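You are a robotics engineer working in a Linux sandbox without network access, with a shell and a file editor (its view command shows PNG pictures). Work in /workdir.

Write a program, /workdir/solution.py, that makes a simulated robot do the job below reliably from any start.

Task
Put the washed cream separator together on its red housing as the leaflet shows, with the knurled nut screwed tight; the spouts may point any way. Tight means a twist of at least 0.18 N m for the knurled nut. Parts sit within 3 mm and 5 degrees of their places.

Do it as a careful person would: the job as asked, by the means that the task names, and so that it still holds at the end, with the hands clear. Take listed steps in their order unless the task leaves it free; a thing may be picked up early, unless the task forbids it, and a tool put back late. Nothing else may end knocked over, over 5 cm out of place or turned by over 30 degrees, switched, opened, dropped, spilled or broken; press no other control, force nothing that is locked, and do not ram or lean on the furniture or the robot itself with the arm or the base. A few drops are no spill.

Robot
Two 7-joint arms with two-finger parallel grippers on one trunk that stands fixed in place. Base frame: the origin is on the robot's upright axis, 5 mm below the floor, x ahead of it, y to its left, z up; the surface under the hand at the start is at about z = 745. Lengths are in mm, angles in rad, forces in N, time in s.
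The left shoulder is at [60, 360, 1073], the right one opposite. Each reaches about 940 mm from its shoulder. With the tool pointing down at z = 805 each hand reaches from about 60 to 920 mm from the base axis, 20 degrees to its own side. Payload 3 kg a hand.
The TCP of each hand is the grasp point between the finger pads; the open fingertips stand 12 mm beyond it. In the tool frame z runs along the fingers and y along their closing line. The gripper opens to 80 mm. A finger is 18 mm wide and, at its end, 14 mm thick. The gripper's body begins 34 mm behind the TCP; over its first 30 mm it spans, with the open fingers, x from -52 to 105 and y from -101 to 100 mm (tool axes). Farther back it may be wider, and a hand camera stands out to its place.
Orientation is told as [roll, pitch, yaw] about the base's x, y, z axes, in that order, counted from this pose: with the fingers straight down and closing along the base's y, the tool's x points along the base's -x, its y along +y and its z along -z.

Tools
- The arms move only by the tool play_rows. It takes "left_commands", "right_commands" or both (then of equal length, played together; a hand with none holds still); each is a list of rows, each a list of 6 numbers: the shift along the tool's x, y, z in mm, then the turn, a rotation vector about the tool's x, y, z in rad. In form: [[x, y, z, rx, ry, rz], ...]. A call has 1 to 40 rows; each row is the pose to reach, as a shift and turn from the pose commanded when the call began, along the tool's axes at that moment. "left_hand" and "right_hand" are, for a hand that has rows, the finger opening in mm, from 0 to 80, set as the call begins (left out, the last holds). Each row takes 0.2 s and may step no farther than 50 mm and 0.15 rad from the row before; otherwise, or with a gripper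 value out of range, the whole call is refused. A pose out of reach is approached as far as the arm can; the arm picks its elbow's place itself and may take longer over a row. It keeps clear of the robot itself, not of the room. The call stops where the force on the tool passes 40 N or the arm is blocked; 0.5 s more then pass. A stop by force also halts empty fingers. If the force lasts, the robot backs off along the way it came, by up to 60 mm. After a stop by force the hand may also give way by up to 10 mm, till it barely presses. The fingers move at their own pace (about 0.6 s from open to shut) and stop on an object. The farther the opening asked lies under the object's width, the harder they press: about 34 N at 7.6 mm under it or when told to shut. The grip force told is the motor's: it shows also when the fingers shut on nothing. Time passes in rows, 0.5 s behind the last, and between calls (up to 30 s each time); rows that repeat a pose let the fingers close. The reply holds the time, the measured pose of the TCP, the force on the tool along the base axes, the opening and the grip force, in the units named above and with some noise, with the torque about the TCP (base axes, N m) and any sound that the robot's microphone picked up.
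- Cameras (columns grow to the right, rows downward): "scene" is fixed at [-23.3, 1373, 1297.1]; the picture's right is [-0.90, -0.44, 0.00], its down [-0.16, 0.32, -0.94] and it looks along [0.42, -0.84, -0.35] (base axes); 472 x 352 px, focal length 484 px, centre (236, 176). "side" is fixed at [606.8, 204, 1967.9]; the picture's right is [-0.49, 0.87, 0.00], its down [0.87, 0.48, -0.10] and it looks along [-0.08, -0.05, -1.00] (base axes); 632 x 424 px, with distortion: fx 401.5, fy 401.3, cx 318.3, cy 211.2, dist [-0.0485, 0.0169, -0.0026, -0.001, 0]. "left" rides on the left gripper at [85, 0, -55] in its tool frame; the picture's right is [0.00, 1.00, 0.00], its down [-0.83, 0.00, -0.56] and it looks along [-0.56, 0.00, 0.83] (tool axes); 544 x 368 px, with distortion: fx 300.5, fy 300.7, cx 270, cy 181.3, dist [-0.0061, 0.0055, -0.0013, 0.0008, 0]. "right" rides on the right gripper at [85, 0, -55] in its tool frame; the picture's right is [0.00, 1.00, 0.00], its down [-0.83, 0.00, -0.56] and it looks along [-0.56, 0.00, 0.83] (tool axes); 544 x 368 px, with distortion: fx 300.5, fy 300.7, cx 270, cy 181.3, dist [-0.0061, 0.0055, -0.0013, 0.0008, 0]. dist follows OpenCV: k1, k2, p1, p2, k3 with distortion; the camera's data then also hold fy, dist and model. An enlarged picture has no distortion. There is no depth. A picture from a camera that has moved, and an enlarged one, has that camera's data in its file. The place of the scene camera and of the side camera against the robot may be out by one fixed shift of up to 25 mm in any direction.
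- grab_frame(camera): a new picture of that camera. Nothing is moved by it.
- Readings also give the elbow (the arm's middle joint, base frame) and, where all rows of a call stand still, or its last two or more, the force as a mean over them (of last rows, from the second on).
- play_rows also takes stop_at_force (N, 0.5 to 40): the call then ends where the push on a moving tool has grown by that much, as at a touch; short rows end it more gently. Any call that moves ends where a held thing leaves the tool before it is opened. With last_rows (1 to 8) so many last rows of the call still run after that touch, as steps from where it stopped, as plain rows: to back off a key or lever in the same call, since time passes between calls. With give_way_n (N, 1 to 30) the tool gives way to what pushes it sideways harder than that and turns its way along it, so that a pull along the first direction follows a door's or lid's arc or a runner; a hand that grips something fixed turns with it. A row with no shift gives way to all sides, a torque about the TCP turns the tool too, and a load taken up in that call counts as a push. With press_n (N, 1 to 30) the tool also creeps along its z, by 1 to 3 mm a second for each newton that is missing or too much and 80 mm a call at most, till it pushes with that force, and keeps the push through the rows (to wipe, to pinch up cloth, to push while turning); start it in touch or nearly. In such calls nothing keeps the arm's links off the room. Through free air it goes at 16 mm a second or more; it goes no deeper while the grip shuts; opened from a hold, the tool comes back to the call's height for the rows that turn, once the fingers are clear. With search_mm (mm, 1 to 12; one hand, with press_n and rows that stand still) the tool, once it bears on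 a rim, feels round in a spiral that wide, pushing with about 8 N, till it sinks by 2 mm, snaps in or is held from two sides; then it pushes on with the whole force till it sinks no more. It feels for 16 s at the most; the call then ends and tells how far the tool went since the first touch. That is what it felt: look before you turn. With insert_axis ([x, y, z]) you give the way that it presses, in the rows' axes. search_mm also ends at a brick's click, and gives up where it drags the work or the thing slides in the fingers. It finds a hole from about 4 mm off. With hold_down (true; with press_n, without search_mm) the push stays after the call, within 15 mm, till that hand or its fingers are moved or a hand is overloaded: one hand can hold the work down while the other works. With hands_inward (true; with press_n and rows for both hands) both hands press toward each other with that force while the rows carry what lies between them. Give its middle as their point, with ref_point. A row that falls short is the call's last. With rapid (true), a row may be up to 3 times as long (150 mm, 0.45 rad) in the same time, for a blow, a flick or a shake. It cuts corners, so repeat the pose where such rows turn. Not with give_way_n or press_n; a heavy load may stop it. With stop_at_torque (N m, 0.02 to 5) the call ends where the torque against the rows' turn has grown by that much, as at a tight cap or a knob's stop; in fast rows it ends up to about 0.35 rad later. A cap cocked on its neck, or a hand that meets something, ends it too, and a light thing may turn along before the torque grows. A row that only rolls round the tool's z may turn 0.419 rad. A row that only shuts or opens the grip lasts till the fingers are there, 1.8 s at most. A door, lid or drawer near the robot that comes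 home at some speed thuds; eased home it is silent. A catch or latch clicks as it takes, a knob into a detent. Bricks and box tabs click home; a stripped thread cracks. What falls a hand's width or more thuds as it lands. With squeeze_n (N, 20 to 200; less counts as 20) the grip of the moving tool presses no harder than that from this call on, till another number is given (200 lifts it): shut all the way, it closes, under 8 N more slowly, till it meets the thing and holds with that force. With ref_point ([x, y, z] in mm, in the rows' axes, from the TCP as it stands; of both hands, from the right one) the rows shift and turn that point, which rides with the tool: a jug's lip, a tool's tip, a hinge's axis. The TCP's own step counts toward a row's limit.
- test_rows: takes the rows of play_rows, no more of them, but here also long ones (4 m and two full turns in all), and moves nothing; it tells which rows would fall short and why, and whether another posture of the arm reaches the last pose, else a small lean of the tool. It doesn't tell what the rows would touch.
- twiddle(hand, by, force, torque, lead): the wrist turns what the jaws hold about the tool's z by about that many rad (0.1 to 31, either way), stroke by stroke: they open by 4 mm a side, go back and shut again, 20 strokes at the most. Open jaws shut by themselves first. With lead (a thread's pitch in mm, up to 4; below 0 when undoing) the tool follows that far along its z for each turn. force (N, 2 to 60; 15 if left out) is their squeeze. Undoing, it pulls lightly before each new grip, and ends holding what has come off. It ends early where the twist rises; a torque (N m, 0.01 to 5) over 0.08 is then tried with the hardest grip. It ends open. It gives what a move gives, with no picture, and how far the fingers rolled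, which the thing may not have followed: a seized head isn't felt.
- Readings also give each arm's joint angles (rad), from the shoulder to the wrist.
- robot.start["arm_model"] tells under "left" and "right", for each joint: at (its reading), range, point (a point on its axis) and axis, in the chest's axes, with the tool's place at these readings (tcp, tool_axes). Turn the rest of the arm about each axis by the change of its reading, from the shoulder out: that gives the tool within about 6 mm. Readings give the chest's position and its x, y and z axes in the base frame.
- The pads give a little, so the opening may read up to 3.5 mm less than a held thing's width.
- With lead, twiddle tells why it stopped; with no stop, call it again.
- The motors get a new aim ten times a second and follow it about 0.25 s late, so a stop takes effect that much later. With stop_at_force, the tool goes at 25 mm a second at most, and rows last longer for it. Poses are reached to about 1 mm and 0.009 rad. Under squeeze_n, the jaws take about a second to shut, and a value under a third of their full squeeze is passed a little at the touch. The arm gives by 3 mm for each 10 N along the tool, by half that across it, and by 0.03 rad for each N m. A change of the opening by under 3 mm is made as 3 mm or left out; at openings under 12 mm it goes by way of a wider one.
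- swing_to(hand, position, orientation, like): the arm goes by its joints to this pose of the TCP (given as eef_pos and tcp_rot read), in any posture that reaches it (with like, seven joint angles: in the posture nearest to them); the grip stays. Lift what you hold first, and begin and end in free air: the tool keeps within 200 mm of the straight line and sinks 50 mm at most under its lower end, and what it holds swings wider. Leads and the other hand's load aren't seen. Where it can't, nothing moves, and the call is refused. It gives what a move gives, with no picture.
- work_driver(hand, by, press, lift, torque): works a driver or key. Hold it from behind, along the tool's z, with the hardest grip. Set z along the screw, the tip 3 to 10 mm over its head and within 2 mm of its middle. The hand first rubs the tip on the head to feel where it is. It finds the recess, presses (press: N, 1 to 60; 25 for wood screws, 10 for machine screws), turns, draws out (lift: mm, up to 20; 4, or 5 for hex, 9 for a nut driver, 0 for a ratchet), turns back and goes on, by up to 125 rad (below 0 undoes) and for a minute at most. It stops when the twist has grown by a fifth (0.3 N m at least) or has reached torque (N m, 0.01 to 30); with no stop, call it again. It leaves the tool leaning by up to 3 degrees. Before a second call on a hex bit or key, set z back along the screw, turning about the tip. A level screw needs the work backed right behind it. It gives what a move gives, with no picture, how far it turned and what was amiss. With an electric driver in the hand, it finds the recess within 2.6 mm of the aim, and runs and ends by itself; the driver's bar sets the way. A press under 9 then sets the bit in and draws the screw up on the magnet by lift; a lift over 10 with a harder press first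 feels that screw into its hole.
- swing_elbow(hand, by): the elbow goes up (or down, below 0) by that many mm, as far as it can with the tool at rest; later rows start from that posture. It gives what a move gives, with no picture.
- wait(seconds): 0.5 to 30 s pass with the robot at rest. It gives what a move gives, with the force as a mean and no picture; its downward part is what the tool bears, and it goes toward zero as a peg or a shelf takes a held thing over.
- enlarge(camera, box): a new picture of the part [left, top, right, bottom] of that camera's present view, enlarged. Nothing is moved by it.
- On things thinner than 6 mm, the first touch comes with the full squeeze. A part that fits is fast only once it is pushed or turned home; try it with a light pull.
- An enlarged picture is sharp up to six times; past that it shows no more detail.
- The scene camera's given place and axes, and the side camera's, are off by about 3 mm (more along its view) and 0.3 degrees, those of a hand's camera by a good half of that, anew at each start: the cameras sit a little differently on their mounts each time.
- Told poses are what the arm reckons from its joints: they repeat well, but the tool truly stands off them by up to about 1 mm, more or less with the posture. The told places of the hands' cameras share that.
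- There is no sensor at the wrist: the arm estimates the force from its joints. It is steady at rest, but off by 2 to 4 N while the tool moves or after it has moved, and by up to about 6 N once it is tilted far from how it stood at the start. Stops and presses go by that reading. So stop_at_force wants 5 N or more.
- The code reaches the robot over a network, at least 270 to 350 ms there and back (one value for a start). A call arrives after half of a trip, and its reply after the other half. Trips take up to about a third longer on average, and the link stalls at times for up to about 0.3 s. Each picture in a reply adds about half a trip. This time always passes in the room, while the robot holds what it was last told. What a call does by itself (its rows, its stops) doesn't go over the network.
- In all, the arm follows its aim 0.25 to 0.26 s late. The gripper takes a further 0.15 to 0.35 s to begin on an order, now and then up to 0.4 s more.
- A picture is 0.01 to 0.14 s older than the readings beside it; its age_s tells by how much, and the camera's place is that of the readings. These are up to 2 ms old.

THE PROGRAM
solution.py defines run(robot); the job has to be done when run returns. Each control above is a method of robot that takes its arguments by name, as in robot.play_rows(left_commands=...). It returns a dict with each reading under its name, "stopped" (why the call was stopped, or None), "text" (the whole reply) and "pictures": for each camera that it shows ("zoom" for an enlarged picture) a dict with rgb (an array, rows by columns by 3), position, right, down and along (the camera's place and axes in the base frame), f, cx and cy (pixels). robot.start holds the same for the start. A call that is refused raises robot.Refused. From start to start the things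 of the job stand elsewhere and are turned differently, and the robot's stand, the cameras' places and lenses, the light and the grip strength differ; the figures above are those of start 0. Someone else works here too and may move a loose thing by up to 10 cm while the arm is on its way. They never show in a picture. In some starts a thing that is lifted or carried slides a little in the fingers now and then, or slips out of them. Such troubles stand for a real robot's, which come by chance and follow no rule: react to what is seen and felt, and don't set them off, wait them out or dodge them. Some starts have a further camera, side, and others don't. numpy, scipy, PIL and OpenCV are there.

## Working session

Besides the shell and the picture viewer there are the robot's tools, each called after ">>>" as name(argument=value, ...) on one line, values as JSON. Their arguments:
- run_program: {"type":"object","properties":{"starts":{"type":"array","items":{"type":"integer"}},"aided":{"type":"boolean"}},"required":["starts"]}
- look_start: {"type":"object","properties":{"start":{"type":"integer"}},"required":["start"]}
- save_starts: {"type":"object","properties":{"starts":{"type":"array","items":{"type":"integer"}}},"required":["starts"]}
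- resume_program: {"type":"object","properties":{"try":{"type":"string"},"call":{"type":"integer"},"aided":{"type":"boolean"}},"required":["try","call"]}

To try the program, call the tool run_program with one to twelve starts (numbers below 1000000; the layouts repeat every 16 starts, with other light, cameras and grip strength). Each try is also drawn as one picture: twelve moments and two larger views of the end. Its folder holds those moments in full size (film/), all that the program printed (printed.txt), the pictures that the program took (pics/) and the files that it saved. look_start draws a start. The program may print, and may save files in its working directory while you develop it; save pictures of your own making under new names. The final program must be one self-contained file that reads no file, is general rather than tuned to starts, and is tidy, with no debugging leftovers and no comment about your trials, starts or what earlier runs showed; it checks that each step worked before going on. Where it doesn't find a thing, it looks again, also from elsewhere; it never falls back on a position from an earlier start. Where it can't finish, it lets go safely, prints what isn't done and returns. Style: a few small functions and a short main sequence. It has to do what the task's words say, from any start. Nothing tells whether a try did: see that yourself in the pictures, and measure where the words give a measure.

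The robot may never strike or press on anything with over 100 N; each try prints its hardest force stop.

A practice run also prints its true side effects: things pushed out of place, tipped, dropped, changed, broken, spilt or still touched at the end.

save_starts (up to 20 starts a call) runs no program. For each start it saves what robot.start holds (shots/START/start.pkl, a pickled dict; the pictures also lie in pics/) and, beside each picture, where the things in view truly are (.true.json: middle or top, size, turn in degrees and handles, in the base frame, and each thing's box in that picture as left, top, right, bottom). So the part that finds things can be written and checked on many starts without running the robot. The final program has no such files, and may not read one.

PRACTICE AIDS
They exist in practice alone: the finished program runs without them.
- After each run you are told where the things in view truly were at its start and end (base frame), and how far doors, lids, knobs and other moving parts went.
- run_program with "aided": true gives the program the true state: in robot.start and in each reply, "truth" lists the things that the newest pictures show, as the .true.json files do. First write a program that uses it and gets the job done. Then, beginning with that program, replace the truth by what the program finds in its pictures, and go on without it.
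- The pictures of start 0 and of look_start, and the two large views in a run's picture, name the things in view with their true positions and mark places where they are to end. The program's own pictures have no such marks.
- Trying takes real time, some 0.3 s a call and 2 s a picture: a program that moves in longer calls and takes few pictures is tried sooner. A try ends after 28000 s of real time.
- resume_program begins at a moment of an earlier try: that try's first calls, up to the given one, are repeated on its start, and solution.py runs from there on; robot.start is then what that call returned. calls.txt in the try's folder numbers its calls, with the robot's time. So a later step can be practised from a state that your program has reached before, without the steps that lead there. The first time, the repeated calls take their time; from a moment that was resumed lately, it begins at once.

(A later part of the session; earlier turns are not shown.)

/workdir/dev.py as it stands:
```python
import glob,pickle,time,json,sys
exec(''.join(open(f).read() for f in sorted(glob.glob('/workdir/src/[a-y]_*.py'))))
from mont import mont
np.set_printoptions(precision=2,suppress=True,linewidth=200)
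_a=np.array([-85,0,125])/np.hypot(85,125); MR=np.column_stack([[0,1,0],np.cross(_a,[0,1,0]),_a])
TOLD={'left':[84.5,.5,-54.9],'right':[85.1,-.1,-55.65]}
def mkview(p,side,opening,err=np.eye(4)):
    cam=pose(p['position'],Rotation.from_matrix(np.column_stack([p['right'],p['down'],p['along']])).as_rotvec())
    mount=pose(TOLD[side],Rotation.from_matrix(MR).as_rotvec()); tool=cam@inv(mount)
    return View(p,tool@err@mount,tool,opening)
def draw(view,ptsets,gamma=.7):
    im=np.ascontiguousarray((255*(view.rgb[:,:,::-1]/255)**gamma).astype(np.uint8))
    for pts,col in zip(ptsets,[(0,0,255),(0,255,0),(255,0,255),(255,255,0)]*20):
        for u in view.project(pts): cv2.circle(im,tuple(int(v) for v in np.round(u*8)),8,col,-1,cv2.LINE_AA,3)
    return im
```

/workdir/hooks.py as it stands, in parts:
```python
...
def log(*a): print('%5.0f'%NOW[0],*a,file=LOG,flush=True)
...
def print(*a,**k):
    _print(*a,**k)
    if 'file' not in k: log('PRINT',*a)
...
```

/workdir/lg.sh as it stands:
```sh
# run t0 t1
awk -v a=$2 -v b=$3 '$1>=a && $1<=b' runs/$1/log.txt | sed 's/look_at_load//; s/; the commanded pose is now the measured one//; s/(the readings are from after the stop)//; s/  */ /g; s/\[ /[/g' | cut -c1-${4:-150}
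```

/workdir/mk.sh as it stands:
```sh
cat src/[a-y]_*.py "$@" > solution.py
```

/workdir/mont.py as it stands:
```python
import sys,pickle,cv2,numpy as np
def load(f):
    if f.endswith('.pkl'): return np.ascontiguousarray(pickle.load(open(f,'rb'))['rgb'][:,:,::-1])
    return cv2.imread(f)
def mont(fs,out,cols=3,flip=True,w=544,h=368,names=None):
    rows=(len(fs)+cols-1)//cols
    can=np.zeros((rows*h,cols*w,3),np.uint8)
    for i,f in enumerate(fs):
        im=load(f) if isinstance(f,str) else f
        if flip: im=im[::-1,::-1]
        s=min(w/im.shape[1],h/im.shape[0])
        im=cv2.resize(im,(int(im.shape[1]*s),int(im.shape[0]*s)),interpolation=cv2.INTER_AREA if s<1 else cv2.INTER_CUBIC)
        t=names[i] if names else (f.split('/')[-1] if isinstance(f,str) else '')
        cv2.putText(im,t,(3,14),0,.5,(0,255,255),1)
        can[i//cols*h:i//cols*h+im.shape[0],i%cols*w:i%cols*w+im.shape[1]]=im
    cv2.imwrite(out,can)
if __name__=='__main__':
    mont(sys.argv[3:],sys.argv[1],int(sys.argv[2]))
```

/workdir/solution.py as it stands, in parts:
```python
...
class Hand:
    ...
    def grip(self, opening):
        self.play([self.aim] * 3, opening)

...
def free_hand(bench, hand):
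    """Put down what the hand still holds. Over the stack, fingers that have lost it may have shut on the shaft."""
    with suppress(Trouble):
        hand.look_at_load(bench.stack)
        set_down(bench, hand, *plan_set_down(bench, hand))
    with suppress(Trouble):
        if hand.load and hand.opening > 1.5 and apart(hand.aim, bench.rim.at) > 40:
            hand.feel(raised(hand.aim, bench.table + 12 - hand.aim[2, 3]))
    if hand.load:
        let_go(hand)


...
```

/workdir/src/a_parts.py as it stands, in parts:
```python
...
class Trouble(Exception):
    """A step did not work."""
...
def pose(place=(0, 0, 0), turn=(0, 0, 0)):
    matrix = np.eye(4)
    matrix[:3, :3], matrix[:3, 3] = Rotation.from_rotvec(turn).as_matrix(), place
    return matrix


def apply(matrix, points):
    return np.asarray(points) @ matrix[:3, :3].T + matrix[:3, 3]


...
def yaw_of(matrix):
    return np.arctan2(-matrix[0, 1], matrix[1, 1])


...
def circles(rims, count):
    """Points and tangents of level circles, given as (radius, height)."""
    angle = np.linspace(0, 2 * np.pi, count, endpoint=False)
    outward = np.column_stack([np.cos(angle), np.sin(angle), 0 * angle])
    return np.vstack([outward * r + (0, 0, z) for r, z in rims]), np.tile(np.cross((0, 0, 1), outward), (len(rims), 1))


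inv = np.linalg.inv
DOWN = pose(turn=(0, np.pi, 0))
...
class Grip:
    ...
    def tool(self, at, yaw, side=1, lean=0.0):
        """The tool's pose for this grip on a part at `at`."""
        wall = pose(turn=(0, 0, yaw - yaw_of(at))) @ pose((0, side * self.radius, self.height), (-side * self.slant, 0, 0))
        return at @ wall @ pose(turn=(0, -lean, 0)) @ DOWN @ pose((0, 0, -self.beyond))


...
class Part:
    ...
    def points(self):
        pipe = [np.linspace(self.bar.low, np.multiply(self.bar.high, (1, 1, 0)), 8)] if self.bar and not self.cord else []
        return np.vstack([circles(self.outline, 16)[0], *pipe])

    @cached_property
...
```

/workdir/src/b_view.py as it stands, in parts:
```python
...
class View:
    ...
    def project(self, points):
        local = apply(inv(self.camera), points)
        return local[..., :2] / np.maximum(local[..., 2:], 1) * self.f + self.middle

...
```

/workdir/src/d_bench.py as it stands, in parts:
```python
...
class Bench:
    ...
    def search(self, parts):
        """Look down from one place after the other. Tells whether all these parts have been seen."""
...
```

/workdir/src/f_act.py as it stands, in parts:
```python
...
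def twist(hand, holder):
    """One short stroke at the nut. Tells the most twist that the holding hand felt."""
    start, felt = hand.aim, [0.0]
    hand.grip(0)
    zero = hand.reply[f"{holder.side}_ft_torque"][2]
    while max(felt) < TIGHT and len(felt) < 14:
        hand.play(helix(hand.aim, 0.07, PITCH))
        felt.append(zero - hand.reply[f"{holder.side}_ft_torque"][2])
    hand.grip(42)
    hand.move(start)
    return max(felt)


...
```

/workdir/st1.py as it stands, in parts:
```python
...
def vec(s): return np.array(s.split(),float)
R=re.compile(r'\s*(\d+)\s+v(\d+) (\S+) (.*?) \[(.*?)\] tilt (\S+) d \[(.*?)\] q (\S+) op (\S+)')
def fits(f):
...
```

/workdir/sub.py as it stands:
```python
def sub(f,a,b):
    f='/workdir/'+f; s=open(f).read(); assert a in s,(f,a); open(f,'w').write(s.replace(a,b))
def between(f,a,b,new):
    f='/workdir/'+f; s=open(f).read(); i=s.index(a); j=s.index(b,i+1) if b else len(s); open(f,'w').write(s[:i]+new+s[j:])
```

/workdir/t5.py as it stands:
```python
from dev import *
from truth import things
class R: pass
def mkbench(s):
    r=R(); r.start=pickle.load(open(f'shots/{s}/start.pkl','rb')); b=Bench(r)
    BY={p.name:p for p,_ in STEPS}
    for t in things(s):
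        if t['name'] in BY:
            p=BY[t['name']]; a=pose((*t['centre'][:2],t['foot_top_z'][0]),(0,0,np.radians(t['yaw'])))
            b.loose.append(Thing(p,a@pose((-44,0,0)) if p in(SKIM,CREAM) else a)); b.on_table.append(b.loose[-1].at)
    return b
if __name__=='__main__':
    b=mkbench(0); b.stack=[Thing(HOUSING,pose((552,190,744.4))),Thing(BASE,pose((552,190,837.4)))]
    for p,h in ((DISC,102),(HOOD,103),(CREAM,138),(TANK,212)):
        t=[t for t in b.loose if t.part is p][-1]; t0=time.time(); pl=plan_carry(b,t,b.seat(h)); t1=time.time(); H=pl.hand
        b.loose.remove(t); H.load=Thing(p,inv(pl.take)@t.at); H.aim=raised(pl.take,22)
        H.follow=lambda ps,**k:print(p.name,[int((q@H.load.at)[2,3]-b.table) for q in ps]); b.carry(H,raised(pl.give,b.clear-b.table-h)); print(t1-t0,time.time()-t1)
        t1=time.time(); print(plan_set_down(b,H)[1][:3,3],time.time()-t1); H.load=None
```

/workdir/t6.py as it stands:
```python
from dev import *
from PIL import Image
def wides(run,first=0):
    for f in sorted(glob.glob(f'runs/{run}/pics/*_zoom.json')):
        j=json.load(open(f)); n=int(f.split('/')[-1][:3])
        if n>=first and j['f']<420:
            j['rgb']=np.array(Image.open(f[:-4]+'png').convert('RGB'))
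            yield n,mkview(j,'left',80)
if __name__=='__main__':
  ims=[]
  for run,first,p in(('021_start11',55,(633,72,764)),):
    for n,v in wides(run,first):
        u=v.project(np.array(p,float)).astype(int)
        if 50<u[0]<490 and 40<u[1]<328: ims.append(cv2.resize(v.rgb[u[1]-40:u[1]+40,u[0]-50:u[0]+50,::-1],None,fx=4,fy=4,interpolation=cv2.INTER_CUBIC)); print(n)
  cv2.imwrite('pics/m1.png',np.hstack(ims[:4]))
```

```bash
cd /workdir && cat > e2.py <<'E'
from sub import *
sub('src/a_parts.py',"""        wall = pose(turn=(0, 0, yaw - yaw_of(at))) @ pose((0, side * self.radius, self.height), (-side * self.slant, 0, 0))
        return at @ wall @ pose(turn=(0, -lean, 0)) @ DOWN @ pose((0, 0, -self.beyond))
""","""        facing = at @ pose(turn=(0, 0, yaw - yaw_of(at)))
        wall = pose((0, side * self.radius, self.height), (-side * self.slant, 0, 0))
        return facing @ wall @ pose(turn=(0, -lean, 0)) @ DOWN @ pose((0, 0, -self.beyond))
""")
sub('src/a_parts.py',"""        pipe = [np.linspace(self.bar.low, np.multiply(self.bar.high, (1, 1, 0)), 8)] if self.bar and not self.cord else []
        return np.vstack([circles(self.outline, 16)[0], *pipe])
""","""        body, _ = circles(self.outline, 16)
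        if self.cord or not self.bar:
            return body
        return np.vstack([body, np.linspace(self.bar.low, np.multiply(self.bar.high, (1, 1, 0)), 8)])
""")
sub('src/f_act.py',"""                hand.grip(42)
    raise Trouble("the nut could""","""                with suppress(Trouble):
                    hand.grip(42)
    raise Trouble("the nut could""")
E
python e2.py; sh mk.sh; awk 'length>120{print FILENAME":"FNR": "length}' solution.py; python -m pyflakes solution.py 2>&1 | head; wc -l solution.py; sh mk.sh hooks.py; python t5.py | cut -c1-60
```

```text
python3.13: No module named pyflakes
1239 solution.py
cone disc [21, 25, 41, 41, 41, 41, 41, 22, 21, 21, 21, 26, 4
0.32780003547668457 0.08898711204528809
[ 452.  -292.   744.4] 0.15266776084899902
bowl hood [22, 22, 22, 22, 35, 51, 51, 51, 65, 65, 65, 65, 6
0.2599358558654785 0.07295632362365723
[401.5 590.5 744.4] 0.10631823539733887
cream spout [21, 21, 26, 34, 40, 53, 59, 59, 72, 98, 124, 13
2.133213996887207 0.06509709358215332
[ 452.  -292.   744.4] 0.11405372619628906
milk tank [22, 22, 22, 22, 21, 24, 25, 41, 73, 89, 102, 130,
0.21969938278198242 0.07476949691772461
[348.  665.  744.4] 0.03479266166687012
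```

>>> run_program(starts=[51,55,56,57,58,59,60,61,62,63,65,66])

```text
start 51: the program ran to its end; ended at 876 s after 489 calls; force stops 0; side effects: none; picture: runs/033_start51/film.png
truly, at the start (base frame, mm): bowl base middle [567.0, -136.0, 774.0], turned 31.0 degrees; rubber ring middle [828.0, -7.0, 746.0], turned -67.0 degrees; cone disc middle [582.0, -300.0, 741.0], turned -2.0 degrees; cone disc middle [477.0, -238.0, 741.0], turned 27.0 degrees; cone disc middle [495.0, -459.0, 741.0], turned -164.0 degrees; cone disc middle [484.0, -623.0, 741.0], turned -79.0 degrees; necked disc middle [682.0, -293.0, 748.0], turned -164.0 degrees; bowl hood middle [605.0, 297.0, 763.0], turned -81.0 degrees; skim milk spout middle [788.0, -402.0, 750.0], turned -96.0 degrees; cream spout middle [668.0, -458.0, 754.0], turned 86.0 degrees; float chamber middle [565.0, 29.0, 753.0], turned -176.0 degrees; float middle [633.0, 174.0, 746.0], turned -76.0 degrees; milk tank middle [869.0, 254.0, 790.0], turned -64.0 degrees; knurled nut middle [564.0, -554.0, 737.0], turned 160.0 degrees
truly, at the end (base frame, mm): bowl base middle [717.0, -114.0, 867.0], turned -60.0 degrees; rubber ring middle [717.0, -115.0, 833.0], turned -92.0 degrees; cone disc middle [717.0, -114.0, 843.0], turned -75.0 degrees; cone disc middle [717.0, -114.0, 849.0], turned -55.0 degrees; cone disc middle [717.0, -114.0, 855.0], turned 141.0 degrees; cone disc middle [717.0, -114.0, 861.0], turned -112.0 degrees; necked disc middle [717.0, -114.0, 874.0], turned 110.0 degrees; bowl hood middle [717.0, -114.0, 866.0], turned 166.0 degrees; skim milk spout middle [717.0, -159.0, 858.0], turned -90.0 degrees; cream spout middle [738.0, -76.0, 892.0], turned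 62.0 degrees; float chamber middle [717.0, -115.0, 929.0], turned -165.0 degrees; float middle [718.0, -115.0, 932.0], turned -98.0 degrees; milk tank middle [717.0, -115.0, 1002.0], turned -77.0 degrees; knurled nut middle [717.0, -114.0, 903.0], turned 88.0 degrees
The separator is put together.

start 55: the program ran to its end; ended at 876 s after 491 calls; force stops 0; side effects: none; picture: runs/033_start55/film.png
truly, at the start (base frame, mm): bowl base middle [531.0, -69.0, 780.0], turned -127.0 degrees; rubber ring middle [855.0, 22.0, 751.0], turned -124.0 degrees; cone disc middle [543.0, -176.0, 746.0], turned -82.0 degrees; cone disc middle [629.0, -246.0, 746.0], turned -61.0 degrees; cone disc middle [678.0, -351.0, 746.0], turned 164.0 degrees; cone disc middle [478.0, -429.0, 746.0], turned -9.0 degrees; necked disc middle [508.0, 37.0, 753.0], turned 177.0 degrees; bowl hood middle [546.0, 363.0, 768.0], turned -78.0 degrees; skim milk spout middle [830.0, -253.0, 755.0], turned -93.0 degrees; cream spout middle [726.0, -527.0, 759.0], turned -67.0 degrees; float chamber middle [649.0, 136.0, 758.0], turned -88.0 degrees; float middle [527.0, 263.0, 751.0], turned 89.0 degrees; milk tank middle [820.0, 368.0, 796.0], turned 41.0 degrees; knurled nut middle [720.0, -237.0, 743.0], turned -26.0 degrees
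truly, at the end (base frame, mm): bowl base middle [711.0, -58.0, 873.0], turned 131.0 degrees; rubber ring middle [711.0, -58.0, 838.0], turned 114.0 degrees; cone disc middle [711.0, -57.0, 848.0], turned -173.0 degrees; cone disc middle [711.0, -57.0, 854.0], turned -142.0 degrees; cone disc middle [711.0, -58.0, 860.0], turned 138.0 degrees; cone disc middle [711.0, -58.0, 866.0], turned -67.0 degrees; necked disc middle [711.0, -58.0, 879.0], turned 68.0 degrees; bowl hood middle [710.0, -58.0, 871.0], turned 154.0 degrees; skim milk spout middle [746.0, -83.0, 863.0], turned -36.0 degrees; cream spout middle [742.0, -89.0, 897.0], turned -45.0 degrees; float chamber middle [711.0, -57.0, 934.0], turned -86.0 degrees; float middle [712.0, -58.0, 937.0], turned 69.0 degrees; milk tank middle [711.0, -57.0, 1008.0], turned 20.0 degrees; knurled nut middle [711.0, -58.0, 909.0], turned -148.0 degrees
The separator is put together.

start 56: the program ran to its end; ended at 898 s after 499 calls; force stops 0; side effects: none; picture: runs/033_start56/film.png
truly, at the start (base frame, mm): bowl base middle [579.0, 104.0, 792.0], turned 9.0 degrees; rubber ring middle [828.0, 237.0, 763.0], turned -103.0 degrees; cone disc middle [537.0, -24.0, 758.0], turned 154.0 degrees; cone disc middle [507.0, -128.0, 758.0], turned -34.0 degrees; cone disc middle [560.0, -232.0, 758.0], turned -75.0 degrees; cone disc middle [568.0, -364.0, 758.0], turned 51.0 degrees; necked disc middle [626.0, 13.0, 765.0], turned -108.0 degrees; bowl hood middle [504.0, 553.0, 780.0], turned -6.0 degrees; skim milk spout middle [825.0, -39.0, 767.0], turned 15.0 degrees; cream spout middle [762.0, -259.0, 771.0], turned 78.0 degrees; float chamber middle [566.0, 295.0, 770.0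], turned -97.0 degrees; float middle [519.0, 439.0, 763.0], turned -31.0 degrees; milk tank middle [806.0, 511.0, 808.0], turned 14.0 degrees; knurled nut middle [635.0, -135.0, 755.0], turned -87.0 degrees
truly, at the end (base frame, mm): bowl base middle [720.0, 105.0, 885.0], turned 159.0 degrees; rubber ring middle [720.0, 105.0, 850.0], turned 14.0 degrees; cone disc middle [720.0, 104.0, 860.0], turned -43.0 degrees; cone disc middle [720.0, 104.0, 866.0], turned 137.0 degrees; cone disc middle [720.0, 105.0, 872.0], turned 92.0 degrees; cone disc middle [720.0, 104.0, 878.0], turned -179.0 degrees; necked disc middle [720.0, 105.0, 891.0], turned 5.0 degrees; bowl hood middle [720.0, 104.0, 883.0], turned 94.0 degrees; skim milk spout middle [763.0, 103.0, 875.0], turned -2.0 degrees; cream spout middle [738.0, 145.0, 909.0], turned 65.0 degrees; float chamber middle [719.0, 105.0, 946.0], turned -125.0 degrees; float middle [718.0, 106.0, 949.0], turned -62.0 degrees; milk tank middle [719.0, 105.0, 1020.0], turned -17.0 degrees; knurled nut middle [720.0, 105.0, 920.0], turned 48.0 degrees
cone disc: stopped in row 8 (right hand): the held thing left the tool; the commanded pose is now the measured one
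The separator is put together.

start 57: the program ran to its end; ended at 1002 s after 547 calls; force stops 0; side effects: none; picture: runs/033_start57/film.png
truly, at the start (base frame, mm): bowl base middle [540.0, 42.0, 790.0], turned 59.0 degrees; rubber ring middle [822.0, 66.0, 761.0], turned -80.0 degrees; cone disc middle [559.0, -182.0, 757.0], turned 167.0 degrees; cone disc middle [586.0, -90.0, 757.0], turned -20.0 degrees; cone disc middle [459.0, -241.0, 757.0], turned -38.0 degrees; cone disc middle [466.0, -492.0, 757.0], turned 57.0 degrees; necked disc middle [793.0, -91.0, 764.0], turned -58.0 degrees; bowl hood middle [615.0, 463.0, 778.0], turned -161.0 degrees; skim milk spout middle [742.0, -252.0, 766.0], turned -97.0 degrees; cream spout middle [625.0, -346.0, 770.0], turned 83.0 degrees; float chamber middle [584.0, 177.0, 769.0], turned -93.0 degrees; float middle [557.0, 305.0, 762.0], turned 80.0 degrees; milk tank middle [821.0, 413.0, 806.0], turned 6.0 degrees; knurled nut middle [529.0, -324.0, 753.0], turned 19.0 degrees
truly, at the end (base frame, mm): bowl base middle [691.0, -5.0, 883.0], turned -30.0 degrees; rubber ring middle [691.0, -4.0, 848.0], turned 150.0 degrees; cone disc middle [691.0, -4.0, 865.0], turned 113.0 degrees; cone disc middle [691.0, -4.0, 859.0], turned -126.0 degrees; cone disc middle [691.0, -4.0, 871.0], turned -117.0 degrees; cone disc middle [692.0, -5.0, 877.0], turned 11.0 degrees; necked disc middle [692.0, -5.0, 890.0], turned 136.0 degrees; bowl hood middle [691.0, -4.0, 882.0], turned 64.0 degrees; skim milk spout middle [688.0, -49.0, 874.0], turned -94.0 degrees; cream spout middle [722.0, 25.0, 908.0], turned 45.0 degrees; float chamber middle [691.0, -6.0, 945.0], turned -117.0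 degrees; float middle [689.0, -4.0, 948.0], turned 56.0 degrees; milk tank middle [691.0, -5.0, 1018.0], turned -26.0 degrees; knurled nut middle [691.0, -5.0, 919.0], turned -51.0 degrees
cone disc: the cone disc is no longer where it was
The separator is put together.

start 58: the program ran to its end; ended at 937 s after 514 calls; force stops 0; side effects: none; picture: runs/033_start58/film.png
truly, at the start (base frame, mm): bowl base middle [534.0, -18.0, 791.0], turned 111.0 degrees; rubber ring middle [824.0, 100.0, 762.0], turned -63.0 degrees; cone disc middle [697.0, 110.0, 758.0], turned -58.0 degrees; cone disc middle [551.0, -159.0, 758.0], turned 119.0 degrees; cone disc middle [531.0, -349.0, 758.0], turned -66.0 degrees; cone disc middle [553.0, -528.0, 758.0], turned 109.0 degrees; necked disc middle [641.0, -272.0, 765.0], turned 140.0 degrees; bowl hood middle [652.0, 439.0, 780.0], turned -103.0 degrees; skim milk spout middle [789.0, -266.0, 767.0], turned -81.0 degrees; cream spout middle [757.0, -546.0, 771.0], turned -112.0 degrees; float chamber middle [563.0, 110.0, 770.0], turned -91.0 degrees; float middle [621.0, 253.0, 763.0], turned -163.0 degrees; milk tank middle [894.0, 345.0, 807.0], turned -168.0 degrees; knurled nut middle [641.0, -156.0, 754.0], turned -164.0 degrees; ring rest middle [824.0, 100.0, 754.0], turned 27.0 degrees
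truly, at the end (base frame, mm): bowl base middle [715.0, -59.0, 884.0], turned 4.0 degrees; rubber ring middle [715.0, -59.0, 849.0], turned 157.0 degrees; cone disc middle [715.0, -58.0, 860.0], turned -151.0 degrees; cone disc middle [715.0, -58.0, 866.0], turned 27.0 degrees; cone disc middle [715.0, -59.0, 872.0], turned -138.0 degrees; cone disc middle [715.0, -59.0, 878.0], turned 62.0 degrees; necked disc middle [715.0, -59.0, 891.0], turned 59.0 degrees; bowl hood middle [715.0, -59.0, 883.0], turned 121.0 degrees; skim milk spout middle [749.0, -85.0, 875.0], turned -38.0 degrees; cream spout middle [714.0, -103.0, 909.0], turned -90.0 degrees; float chamber middle [714.0, -59.0, 946.0], turned -83.0 degrees; float middle [714.0, -58.0, 949.0], turned 175.0 degrees; milk tank middle [714.0, -60.0, 1019.0], turned 146.0 degrees; knurled nut middle [715.0, -59.0, 920.0], turned 92.0 degrees
cone disc: stopped in row 7 (right hand): the held thing left the tool; the commanded pose is now the measured one
The separator is put together.

start 59: the program ran to its end; ended at 486 s after 260 calls; force stops 0; side effects: none; picture: runs/033_start59/film.png
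truly, at the start (base frame, mm): bowl base middle [558.0, 50.0, 784.0], turned -82.0 degrees; rubber ring middle [848.0, 176.0, 755.0], turned -115.0 degrees; cone disc middle [585.0, -102.0, 750.0], turned -119.0 degrees; cone disc middle [590.0, -189.0, 750.0], turned -81.0 degrees; cone disc middle [607.0, -281.0, 750.0], turned 92.0 degrees; cone disc middle [639.0, -441.0, 750.0], turned -100.0 degrees; necked disc middle [687.0, -112.0, 757.0], turned -138.0 degrees; bowl hood middle [589.0, 475.0, 772.0], turned -44.0 degrees; skim milk spout middle [843.0, -171.0, 759.0], turned -92.0 degrees; cream spout middle [813.0, -426.0, 763.0], turned 166.0 degrees; float chamber middle [670.0, 229.0, 762.0], turned -41.0 degrees; float middle [531.0, 224.0, 755.0], turned -145.0 degrees; milk tank middle [815.0, 500.0, 800.0], turned 155.0 degrees; knurled nut middle [715.0, -229.0, 747.0], turned -133.0 degrees; ring rest middle [848.0, 176.0, 747.0], turned -25.0 degrees
truly, at the end (base frame, mm): 
cone disc: stopped in row 9 (left hand): the held thing left the tool; the commanded pose is now the measured one
Stopped: the cone disc could not be put in its place. Not put on: cone disc, necked disc, bowl hood, knurled nut, skim milk spout, cream spout, float chamber, float, milk tank

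start 60: the program ran to its end; ended at 916 s after 504 calls; force stops 0; side effects: none; picture: runs/033_start60/film.png
truly, at the start (base frame, mm): bowl base middle [604.0, -1.0, 783.0], turned -164.0 degrees; rubber ring middle [819.0, 109.0, 754.0], turned -107.0 degrees; cone disc middle [556.0, -173.0, 750.0], turned 96.0 degrees; cone disc middle [593.0, -286.0, 750.0], turned 95.0 degrees; cone disc middle [586.0, -478.0, 750.0], turned -61.0 degrees; cone disc middle [609.0, -362.0, 750.0], turned -84.0 degrees; necked disc middle [703.0, -223.0, 757.0], turned 7.0 degrees; bowl hood middle [518.0, 404.0, 772.0], turned 81.0 degrees; skim milk spout middle [876.0, -137.0, 759.0], turned 100.0 degrees; cream spout middle [761.0, -410.0, 763.0], turned 103.0 degrees; float chamber middle [559.0, 128.0, 762.0], turned 6.0 degrees; float middle [550.0, 301.0, 755.0], turned 151.0 degrees; milk tank middle [773.0, 365.0, 799.0], turned -77.0 degrees; knurled nut middle [885.0, -324.0, 746.0], turned 85.0 degrees
truly, at the end (base frame, mm): bowl base middle [747.0, -14.0, 876.0], turned 109.0 degrees; rubber ring middle [747.0, -14.0, 841.0], turned 177.0 degrees; cone disc middle [747.0, -14.0, 852.0], turned 21.0 degrees; cone disc middle [747.0, -14.0, 858.0], turned 62.0 degrees; cone disc middle [747.0, -14.0, 870.0], turned -152.0 degrees; cone disc middle [747.0, -14.0, 864.0], turned -137.0 degrees; necked disc middle [747.0, -14.0, 883.0], turned -57.0 degrees; bowl hood middle [747.0, -14.0, 875.0], turned -33.0 degrees; skim milk spout middle [771.0, 23.0, 867.0], turned 56.0 degrees; cream spout middle [704.0, -24.0, 901.0], turned -166.0 degrees; float chamber middle [747.0, -14.0, 938.0], turned 16.0 degrees; float middle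 [747.0, -13.0, 941.0], turned 130.0 degrees; milk tank middle [748.0, -14.0, 1011.0], turned -93.0 degrees; knurled nut middle [747.0, -14.0, 912.0], turned -6.0 degrees
cone disc: stopped in row 13 (right hand): the held thing left the tool; the commanded pose is now the measured one
The separator is put together.

start 61: the program ran to its end; ended at 836 s after 460 calls; force stops 0; side effects: none; picture: runs/033_start61/film.png
truly, at the start (base frame, mm): bowl base middle [386.0, 10.0, 782.0], turned 9.0 degrees; rubber ring middle [695.0, 125.0, 754.0], turned -86.0 degrees; cone disc middle [347.0, -158.0, 749.0], turned 18.0 degrees; cone disc middle [362.0, -255.0, 749.0], turned 104.0 degrees; cone disc middle [387.0, -350.0, 749.0], turned -95.0 degrees; cone disc middle [356.0, -427.0, 749.0], turned -96.0 degrees; necked disc middle [457.0, -175.0, 756.0], turned 10.0 degrees; bowl hood middle [472.0, 483.0, 771.0], turned -102.0 degrees; skim milk spout middle [644.0, -266.0, 758.0], turned -91.0 degrees; cream spout middle [502.0, -336.0, 762.0], turned 91.0 degrees; float chamber middle [397.0, 185.0, 761.0], turned 114.0 degrees; float middle [478.0, 386.0, 754.0], turned 0.0 degrees; milk tank middle [680.0, 341.0, 798.0], turned 81.0 degrees; knurled nut middle [611.0, -110.0, 745.0], turned 51.0 degrees; ring rest middle [695.0, 125.0, 745.0], turned 4.0 degrees
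truly, at the end (base frame, mm): bowl base middle [532.0, -9.0, 875.0], turned -140.0 degrees; rubber ring middle [532.0, -8.0, 841.0], turned 89.0 degrees; cone disc middle [532.0, -8.0, 851.0], turned -131.0 degrees; cone disc middle [532.0, -8.0, 857.0], turned -31.0 degrees; cone disc middle [532.0, -8.0, 863.0], turned 148.0 degrees; cone disc middle [532.0, -8.0, 869.0], turned 159.0 degrees; necked disc middle [532.0, -8.0, 882.0], turned -125.0 degrees; bowl hood middle [532.0, -9.0, 874.0], turned 52.0 degrees; skim milk spout middle [547.0, -50.0, 866.0], turned -69.0 degrees; cream spout middle [488.0, -3.0, 900.0], turned 172.0 degrees; float chamber middle [531.0, -8.0, 937.0], turned 90.0 degrees; float middle [532.0, -8.0, 940.0], turned -42.0 degrees; milk tank middle [532.0, -8.0, 1010.0], turned 44.0 degrees; knurled nut middle [532.0, -9.0, 911.0], turned -178.0 degrees
The separator is put together.

start 62: the program ran to its end; ended at 811 s after 466 calls; force stops 0; side effects: none; picture: runs/033_start62/film.png
truly, at the start (base frame, mm): bowl base middle [380.0, -204.0, 788.0], turned 90.0 degrees; rubber ring middle [721.0, -52.0, 759.0], turned -72.0 degrees; cone disc middle [493.0, -333.0, 755.0], turned -26.0 degrees; cone disc middle [478.0, -712.0, 755.0], turned 66.0 degrees; cone disc middle [388.0, -528.0, 755.0], turned 94.0 degrees; cone disc middle [437.0, -615.0, 755.0], turned 138.0 degrees; necked disc middle [632.0, -111.0, 762.0], turned 5.0 degrees; bowl hood middle [344.0, 172.0, 777.0], turned -40.0 degrees; skim milk spout middle [642.0, -389.0, 764.0], turned -83.0 degrees; cream spout middle [550.0, -507.0, 768.0], turned 97.0 degrees; float chamber middle [360.0, -38.0, 767.0], turned -81.0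 degrees; float middle [292.0, 353.0, 760.0], turned 73.0 degrees; milk tank middle [610.0, 220.0, 804.0], turned -16.0 degrees; knurled nut middle [720.0, -196.0, 751.0], turned 178.0 degrees; ring rest middle [721.0, -52.0, 751.0], turned 18.0 degrees
truly, at the end (base frame, mm): bowl base middle [535.0, -161.0, 881.0], turned -132.0 degrees; rubber ring middle [535.0, -161.0, 846.0], turned 70.0 degrees; cone disc middle [535.0, -161.0, 857.0], turned 104.0 degrees; cone disc middle [534.0, -161.0, 875.0], turned -91.0 degrees; necked disc middle [534.0, -161.0, 888.0], turned -114.0 degrees; bowl hood middle [535.0, -161.0, 880.0], turned 89.0 degrees; skim milk spout middle [572.0, -185.0, 872.0], turned -34.0 degrees; cream spout middle [497.0, -183.0, 906.0], turned -150.0 degrees; float chamber middle [535.0, -160.0, 943.0], turned -81.0 degrees; float middle [535.0, -161.0, 946.0], turned 25.0 degrees; milk tank middle [535.0, -161.0, 1016.0], turned -46.0 degrees; knurled nut middle [535.0, -161.0, 917.0], turned -59.0 degrees
The separator is put together.

start 63: the program ran to its end; ended at 1013 s after 545 calls; force stops 0; side effects: none; picture: runs/033_start63/film.png
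truly, at the start (base frame, mm): bowl base middle [570.0, 71.0, 774.0], turned 137.0 degrees; rubber ring middle [875.0, 243.0, 745.0], turned -94.0 degrees; cone disc middle [607.0, -68.0, 740.0], turned 139.0 degrees; cone disc middle [588.0, -183.0, 740.0], turned -74.0 degrees; cone disc middle [670.0, -310.0, 740.0], turned -72.0 degrees; cone disc middle [644.0, -443.0, 740.0], turned -167.0 degrees; necked disc middle [687.0, -156.0, 747.0], turned -123.0 degrees; bowl hood middle [541.0, 356.0, 762.0], turned 123.0 degrees; skim milk spout middle [875.0, -192.0, 749.0], turned -84.0 degrees; cream spout middle [782.0, -310.0, 753.0], turned 96.0 degrees; float chamber middle [707.0, 176.0, 752.0], turned 128.0 degrees; float middle [534.0, 470.0, 745.0], turned 8.0 degrees; milk tank middle [775.0, 455.0, 790.0], turned -128.0 degrees; knurled nut middle [781.0, -176.0, 737.0], turned -84.0 degrees; ring rest middle [875.0, 243.0, 737.0], turned -4.0 degrees
truly, at the end (base frame, mm): bowl base middle [770.0, 37.0, 867.0], turned -68.0 degrees; rubber ring middle [770.0, 37.0, 832.0], turned 59.0 degrees; cone disc middle [770.0, 37.0, 842.0], turned -68.0 degrees; cone disc middle [771.0, 37.0, 848.0], turned 99.0 degrees; cone disc middle [771.0, 37.0, 854.0], turned 107.0 degrees; cone disc middle [771.0, 37.0, 860.0], turned 39.0 degrees; necked disc middle [771.0, 37.0, 873.0], turned 30.0 degrees; bowl hood middle [771.0, 37.0, 865.0], turned -114.0 degrees; skim milk spout middle [804.0, 9.0, 857.0], turned -40.0 degrees; cream spout middle [728.0, 26.0, 891.0], turned -164.0 degrees; float chamber middle [771.0, 37.0, 928.0], turned 119.0 degrees; float middle [770.0, 37.0, 931.0], turned -29.0 degrees; milk tank middle [771.0, 37.0, 1002.0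], turned -174.0 degrees; knurled nut middle [770.0, 37.0, 903.0], turned 24.0 degrees
cone disc: the cone disc is no longer where it was
The separator is put together.

start 65: the program ran to its end; ended at 911 s after 523 calls; force stops 0; side effects: none; picture: runs/033_start65/film.png
truly, at the start (base frame, mm): bowl base middle [305.0, 0.0, 786.0], turned -92.0 degrees; rubber ring middle [689.0, 98.0, 757.0], turned -109.0 degrees; cone disc middle [400.0, -112.0, 753.0], turned 55.0 degrees; cone disc middle [288.0, -156.0, 753.0], turned -45.0 degrees; cone disc middle [335.0, -322.0, 753.0], turned -84.0 degrees; cone disc middle [342.0, -448.0, 753.0], turned -12.0 degrees; necked disc middle [574.0, -74.0, 760.0], turned 95.0 degrees; bowl hood middle [292.0, 378.0, 775.0], turned 102.0 degrees; skim milk spout middle [539.0, -226.0, 762.0], turned -92.0 degrees; cream spout middle [512.0, -446.0, 766.0], turned 149.0 degrees; float chamber middle [292.0, 175.0, 765.0], turned 29.0 degrees; float middle [301.0, 478.0, 758.0], turned -28.0 degrees; milk tank middle [501.0, 400.0, 802.0], turned -95.0 degrees; knurled nut middle [363.0, -221.0, 749.0], turned -106.0 degrees; leaflet middle [769.0, -288.0, 876.0], turned -94.0 degrees; ring rest middle [689.0, 98.0, 749.0], turned -19.0 degrees
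truly, at the end (base frame, mm): bowl base middle [469.0, 16.0, 879.0], turned 95.0 degrees; rubber ring middle [469.0, 16.0, 844.0], turned 59.0 degrees; cone disc middle [470.0, 16.0, 855.0], turned -110.0 degrees; cone disc middle [470.0, 15.0, 861.0], turned 163.0 degrees; cone disc middle [470.0, 16.0, 867.0], turned 137.0 degrees; cone disc middle [470.0, 16.0, 873.0], turned -126.0 degrees; necked disc middle [470.0, 16.0, 886.0], turned -139.0 degrees; bowl hood middle [470.0, 16.0, 878.0], turned -117.0 degrees; skim milk spout middle [484.0, -26.0, 870.0], turned -70.0 degrees; cream spout middle [425.0, 8.0, 904.0], turned -170.0 degrees; float chamber middle [469.0, 16.0, 941.0], turned 70.0 degrees; float middle [469.0, 17.0, 944.0], turned -80.0 degrees; milk tank middle [470.0, 16.0, 1014.0], turned -153.0 degrees; knurled nut middle [469.0, 16.0, 915.0], turned 84.0 degrees
cone disc: the cone disc is no longer where it was
The separator is put together.

start 66: the program ran to its end; ended at 873 s after 507 calls; force stops 0; side effects: none; picture: runs/033_start66/film.png
truly, at the start (base frame, mm): bowl base middle [503.0, 69.0, 785.0], turned -79.0 degrees; rubber ring middle [869.0, 189.0, 756.0], turned -71.0 degrees; cone disc middle [541.0, -50.0, 752.0], turned 166.0 degrees; cone disc middle [589.0, -463.0, 752.0], turned -43.0 degrees; cone disc middle [502.0, -234.0, 752.0], turned 172.0 degrees; cone disc middle [555.0, -322.0, 752.0], turned -77.0 degrees; necked disc middle [620.0, -160.0, 759.0], turned -143.0 degrees; bowl hood middle [476.0, 429.0, 774.0], turned -35.0 degrees; skim milk spout middle [795.0, -110.0, 761.0], turned -63.0 degrees; cream spout middle [735.0, -373.0, 765.0], turned -102.0 degrees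; float chamber middle [596.0, 267.0, 764.0], turned -111.0 degrees; float middle [433.0, 189.0, 757.0], turned -23.0 degrees; milk tank middle [809.0, 481.0, 801.0], turned -82.0 degrees; knurled nut middle [656.0, -33.0, 748.0], turned 35.0 degrees
truly, at the end (base frame, mm): bowl base middle [676.0, 95.0, 878.0], turned -170.0 degrees; rubber ring middle [676.0, 95.0, 843.0], turned 133.0 degrees; cone disc middle [677.0, 95.0, 854.0], turned 66.0 degrees; cone disc middle [677.0, 95.0, 872.0], turned -97.0 degrees; cone disc middle [677.0, 95.0, 860.0], turned 90.0 degrees; cone disc middle [677.0, 95.0, 866.0], turned -147.0 degrees; necked disc middle [677.0, 95.0, 885.0], turned 132.0 degrees; bowl hood middle [676.0, 96.0, 877.0], turned -169.0 degrees; skim milk spout middle [712.0, 70.0, 869.0], turned -36.0 degrees; cream spout middle [694.0, 56.0, 903.0], turned -67.0 degrees; float chamber middle [677.0, 96.0, 940.0], turned -139.0 degrees; float middle [675.0, 95.0, 943.0], turned -21.0 degrees; milk tank middle [677.0, 95.0, 1013.0], turned -114.0 degrees; knurled nut middle [676.0, 95.0, 914.0], turned -86.0 degrees
The separator is put together.
```

```bash
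cd /workdir && python - <<'E'
from dev import *
import re
A=[]
for f in sorted(glob.glob('runs/0[23]*/log.txt')):
    run=f[:-8]; last=None; k=0
    for l in open(f):
        m=re.search(r'(\d+) +v(\d+) look_at_load<take (.*?) \[(.*?)\]',l)
        if m:
            k+=1; last=m; ov=None
            if m[3]=='cone disc':
                v=pickle.load(open(glob.glob(f'{run}/v{int(m[2]):03d}_*.pkl')[0],'rb')); ov=12-apply(inv(v['tool'])@v['bodies'][-1][1],(0,0,19))[2]; A.append(ov)
        if 'TROUBLE' in l and 'left the tool' in l and run>='runs/022':
            p=np.array(re.findall(r'\[(.*?)\]',l)[0].split(),float); q=np.array(last[4].split(),float)
            print(run[6:].replace('_start','.'),last[3],'take#',k,l.split('in ')[1][:6],'moved %.0f up %.0f'%(np.hypot(*(p-q)[:2]),p[2]-q[2]),ov and 'overlap %.1f'%ov)
print(np.percentile(A,[0,5,25,50,75,95,100]))
E
t=$(grep "TROUBLE" runs/033_start59/log.txt | head -1 | awk '{print $1}'); sh lg.sh 033_start59 $((t-1)) $((t+30)) 150 | grep -v "scan\|check_seat"; awk -v t=$t '$2>t && $2<t+30 && /enlarge/' runs/033_start59/calls.txt | tr '\n' ' '
```

```text
22.19 cone disc take# 8 row 6  moved 100 up 34 overlap 3.1
22.20 necked disc take# 7 row 6  moved 381 up 59 None
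22.28 knurled nut take# 9 row 6  moved 114 up 18 None
24.31 cream spout take# 13 row 7  moved 180 up 40 None
24.33 float take# 13 row 7  moved 86 up 86 None
24.43 float take# 19 row 22 moved 37 up 30 None
28.20 knurled nut take# 9 row 4  moved 1 up 74 None
28.43 cream spout take# 13 row 10 moved 281 up 40 None
29.20 cone disc take# 8 row 11 moved 235 up 29 overlap 2.4
29.20 cream spout take# 16 row 19 moved 314 up 218 None
29.43 cone disc take# 3 row 8  moved 58 up 98 overlap 2.7
29.43 knurled nut take# 10 row 9  moved 197 up 16 None
29.43 skim milk spout take# 17 row 6  moved 198 up -69 None
32.49 skim milk spout take# 10 row 6  moved 229 up 42 None
32.52 cone disc take# 4 row 12 moved 54 up 206 overlap 3.0
32.52 cone disc take# 5 row 12 moved 58 up 206 overlap 2.7
33.56 cone disc take# 6 row 8  moved 159 up 29 overlap 2.7
33.58 cone disc take# 8 row 7  moved 133 up 27 overlap 3.0
33.59 cone disc take# 3 row 9  moved 65 up 133 overlap 3.0
33.60 cone disc take# 6 row 13 moved 231 up 59 overlap 3.2
[1.55 2.13 2.61 2.82 3.1  3.37 3.55]
 160 v31 <take cone disc [585.3 -102.1 762.7] tilt 0.4 d [-0.2 0.3 0.6] q 0.99 op 27.6
 160 TROUBLE left stopped in row 9 (left hand): the held thing left the tool [635. -60.6 895.7] goal [754.4 37.8 967.6] [0.1 -0.1 0.9] 0.0 [0.4 0.7 0.
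 160 PRINT cone disc: stopped in row 9 (left hand): the held thing left the tool
 170 SEAT None False cpu 35
 176 SEAT None False cpu 36
 182 SEAT None False cpu 37
 188 fold left took 1.9 None [-0.7 -0.2 -0.3] [-0. -0.8 -0.1 2.6 -0. 1.3 -0.1]
93 160.6 s enlarge 99 170.8 s enlarge 100 171.3 s enlarge 103 176.3 s enlarge 104 176.8 s enlarge 107 182.6 s enlarge 108 183.1 s enlarge 
```

```bash
cd /workdir && python - <<'E'
from t6 import *
ims=[]
for n,v in wides('033_start59',20):
    u=v.project(np.array((640,-80,750.))).astype(int)
    if 140<u[0]<400 and 100<u[1]<268 and len(ims)<4:
        ims.append(cv2.resize(v.rgb[u[1]-100:u[1]+100,u[0]-140:u[0]+140,::-1],None,fx=1.4,fy=1.4,interpolation=cv2.INTER_CUBIC)); print(n)
cv2.imwrite('pics/m1.png',np.hstack(ims))
E
```

```text
32
139
234
238
```

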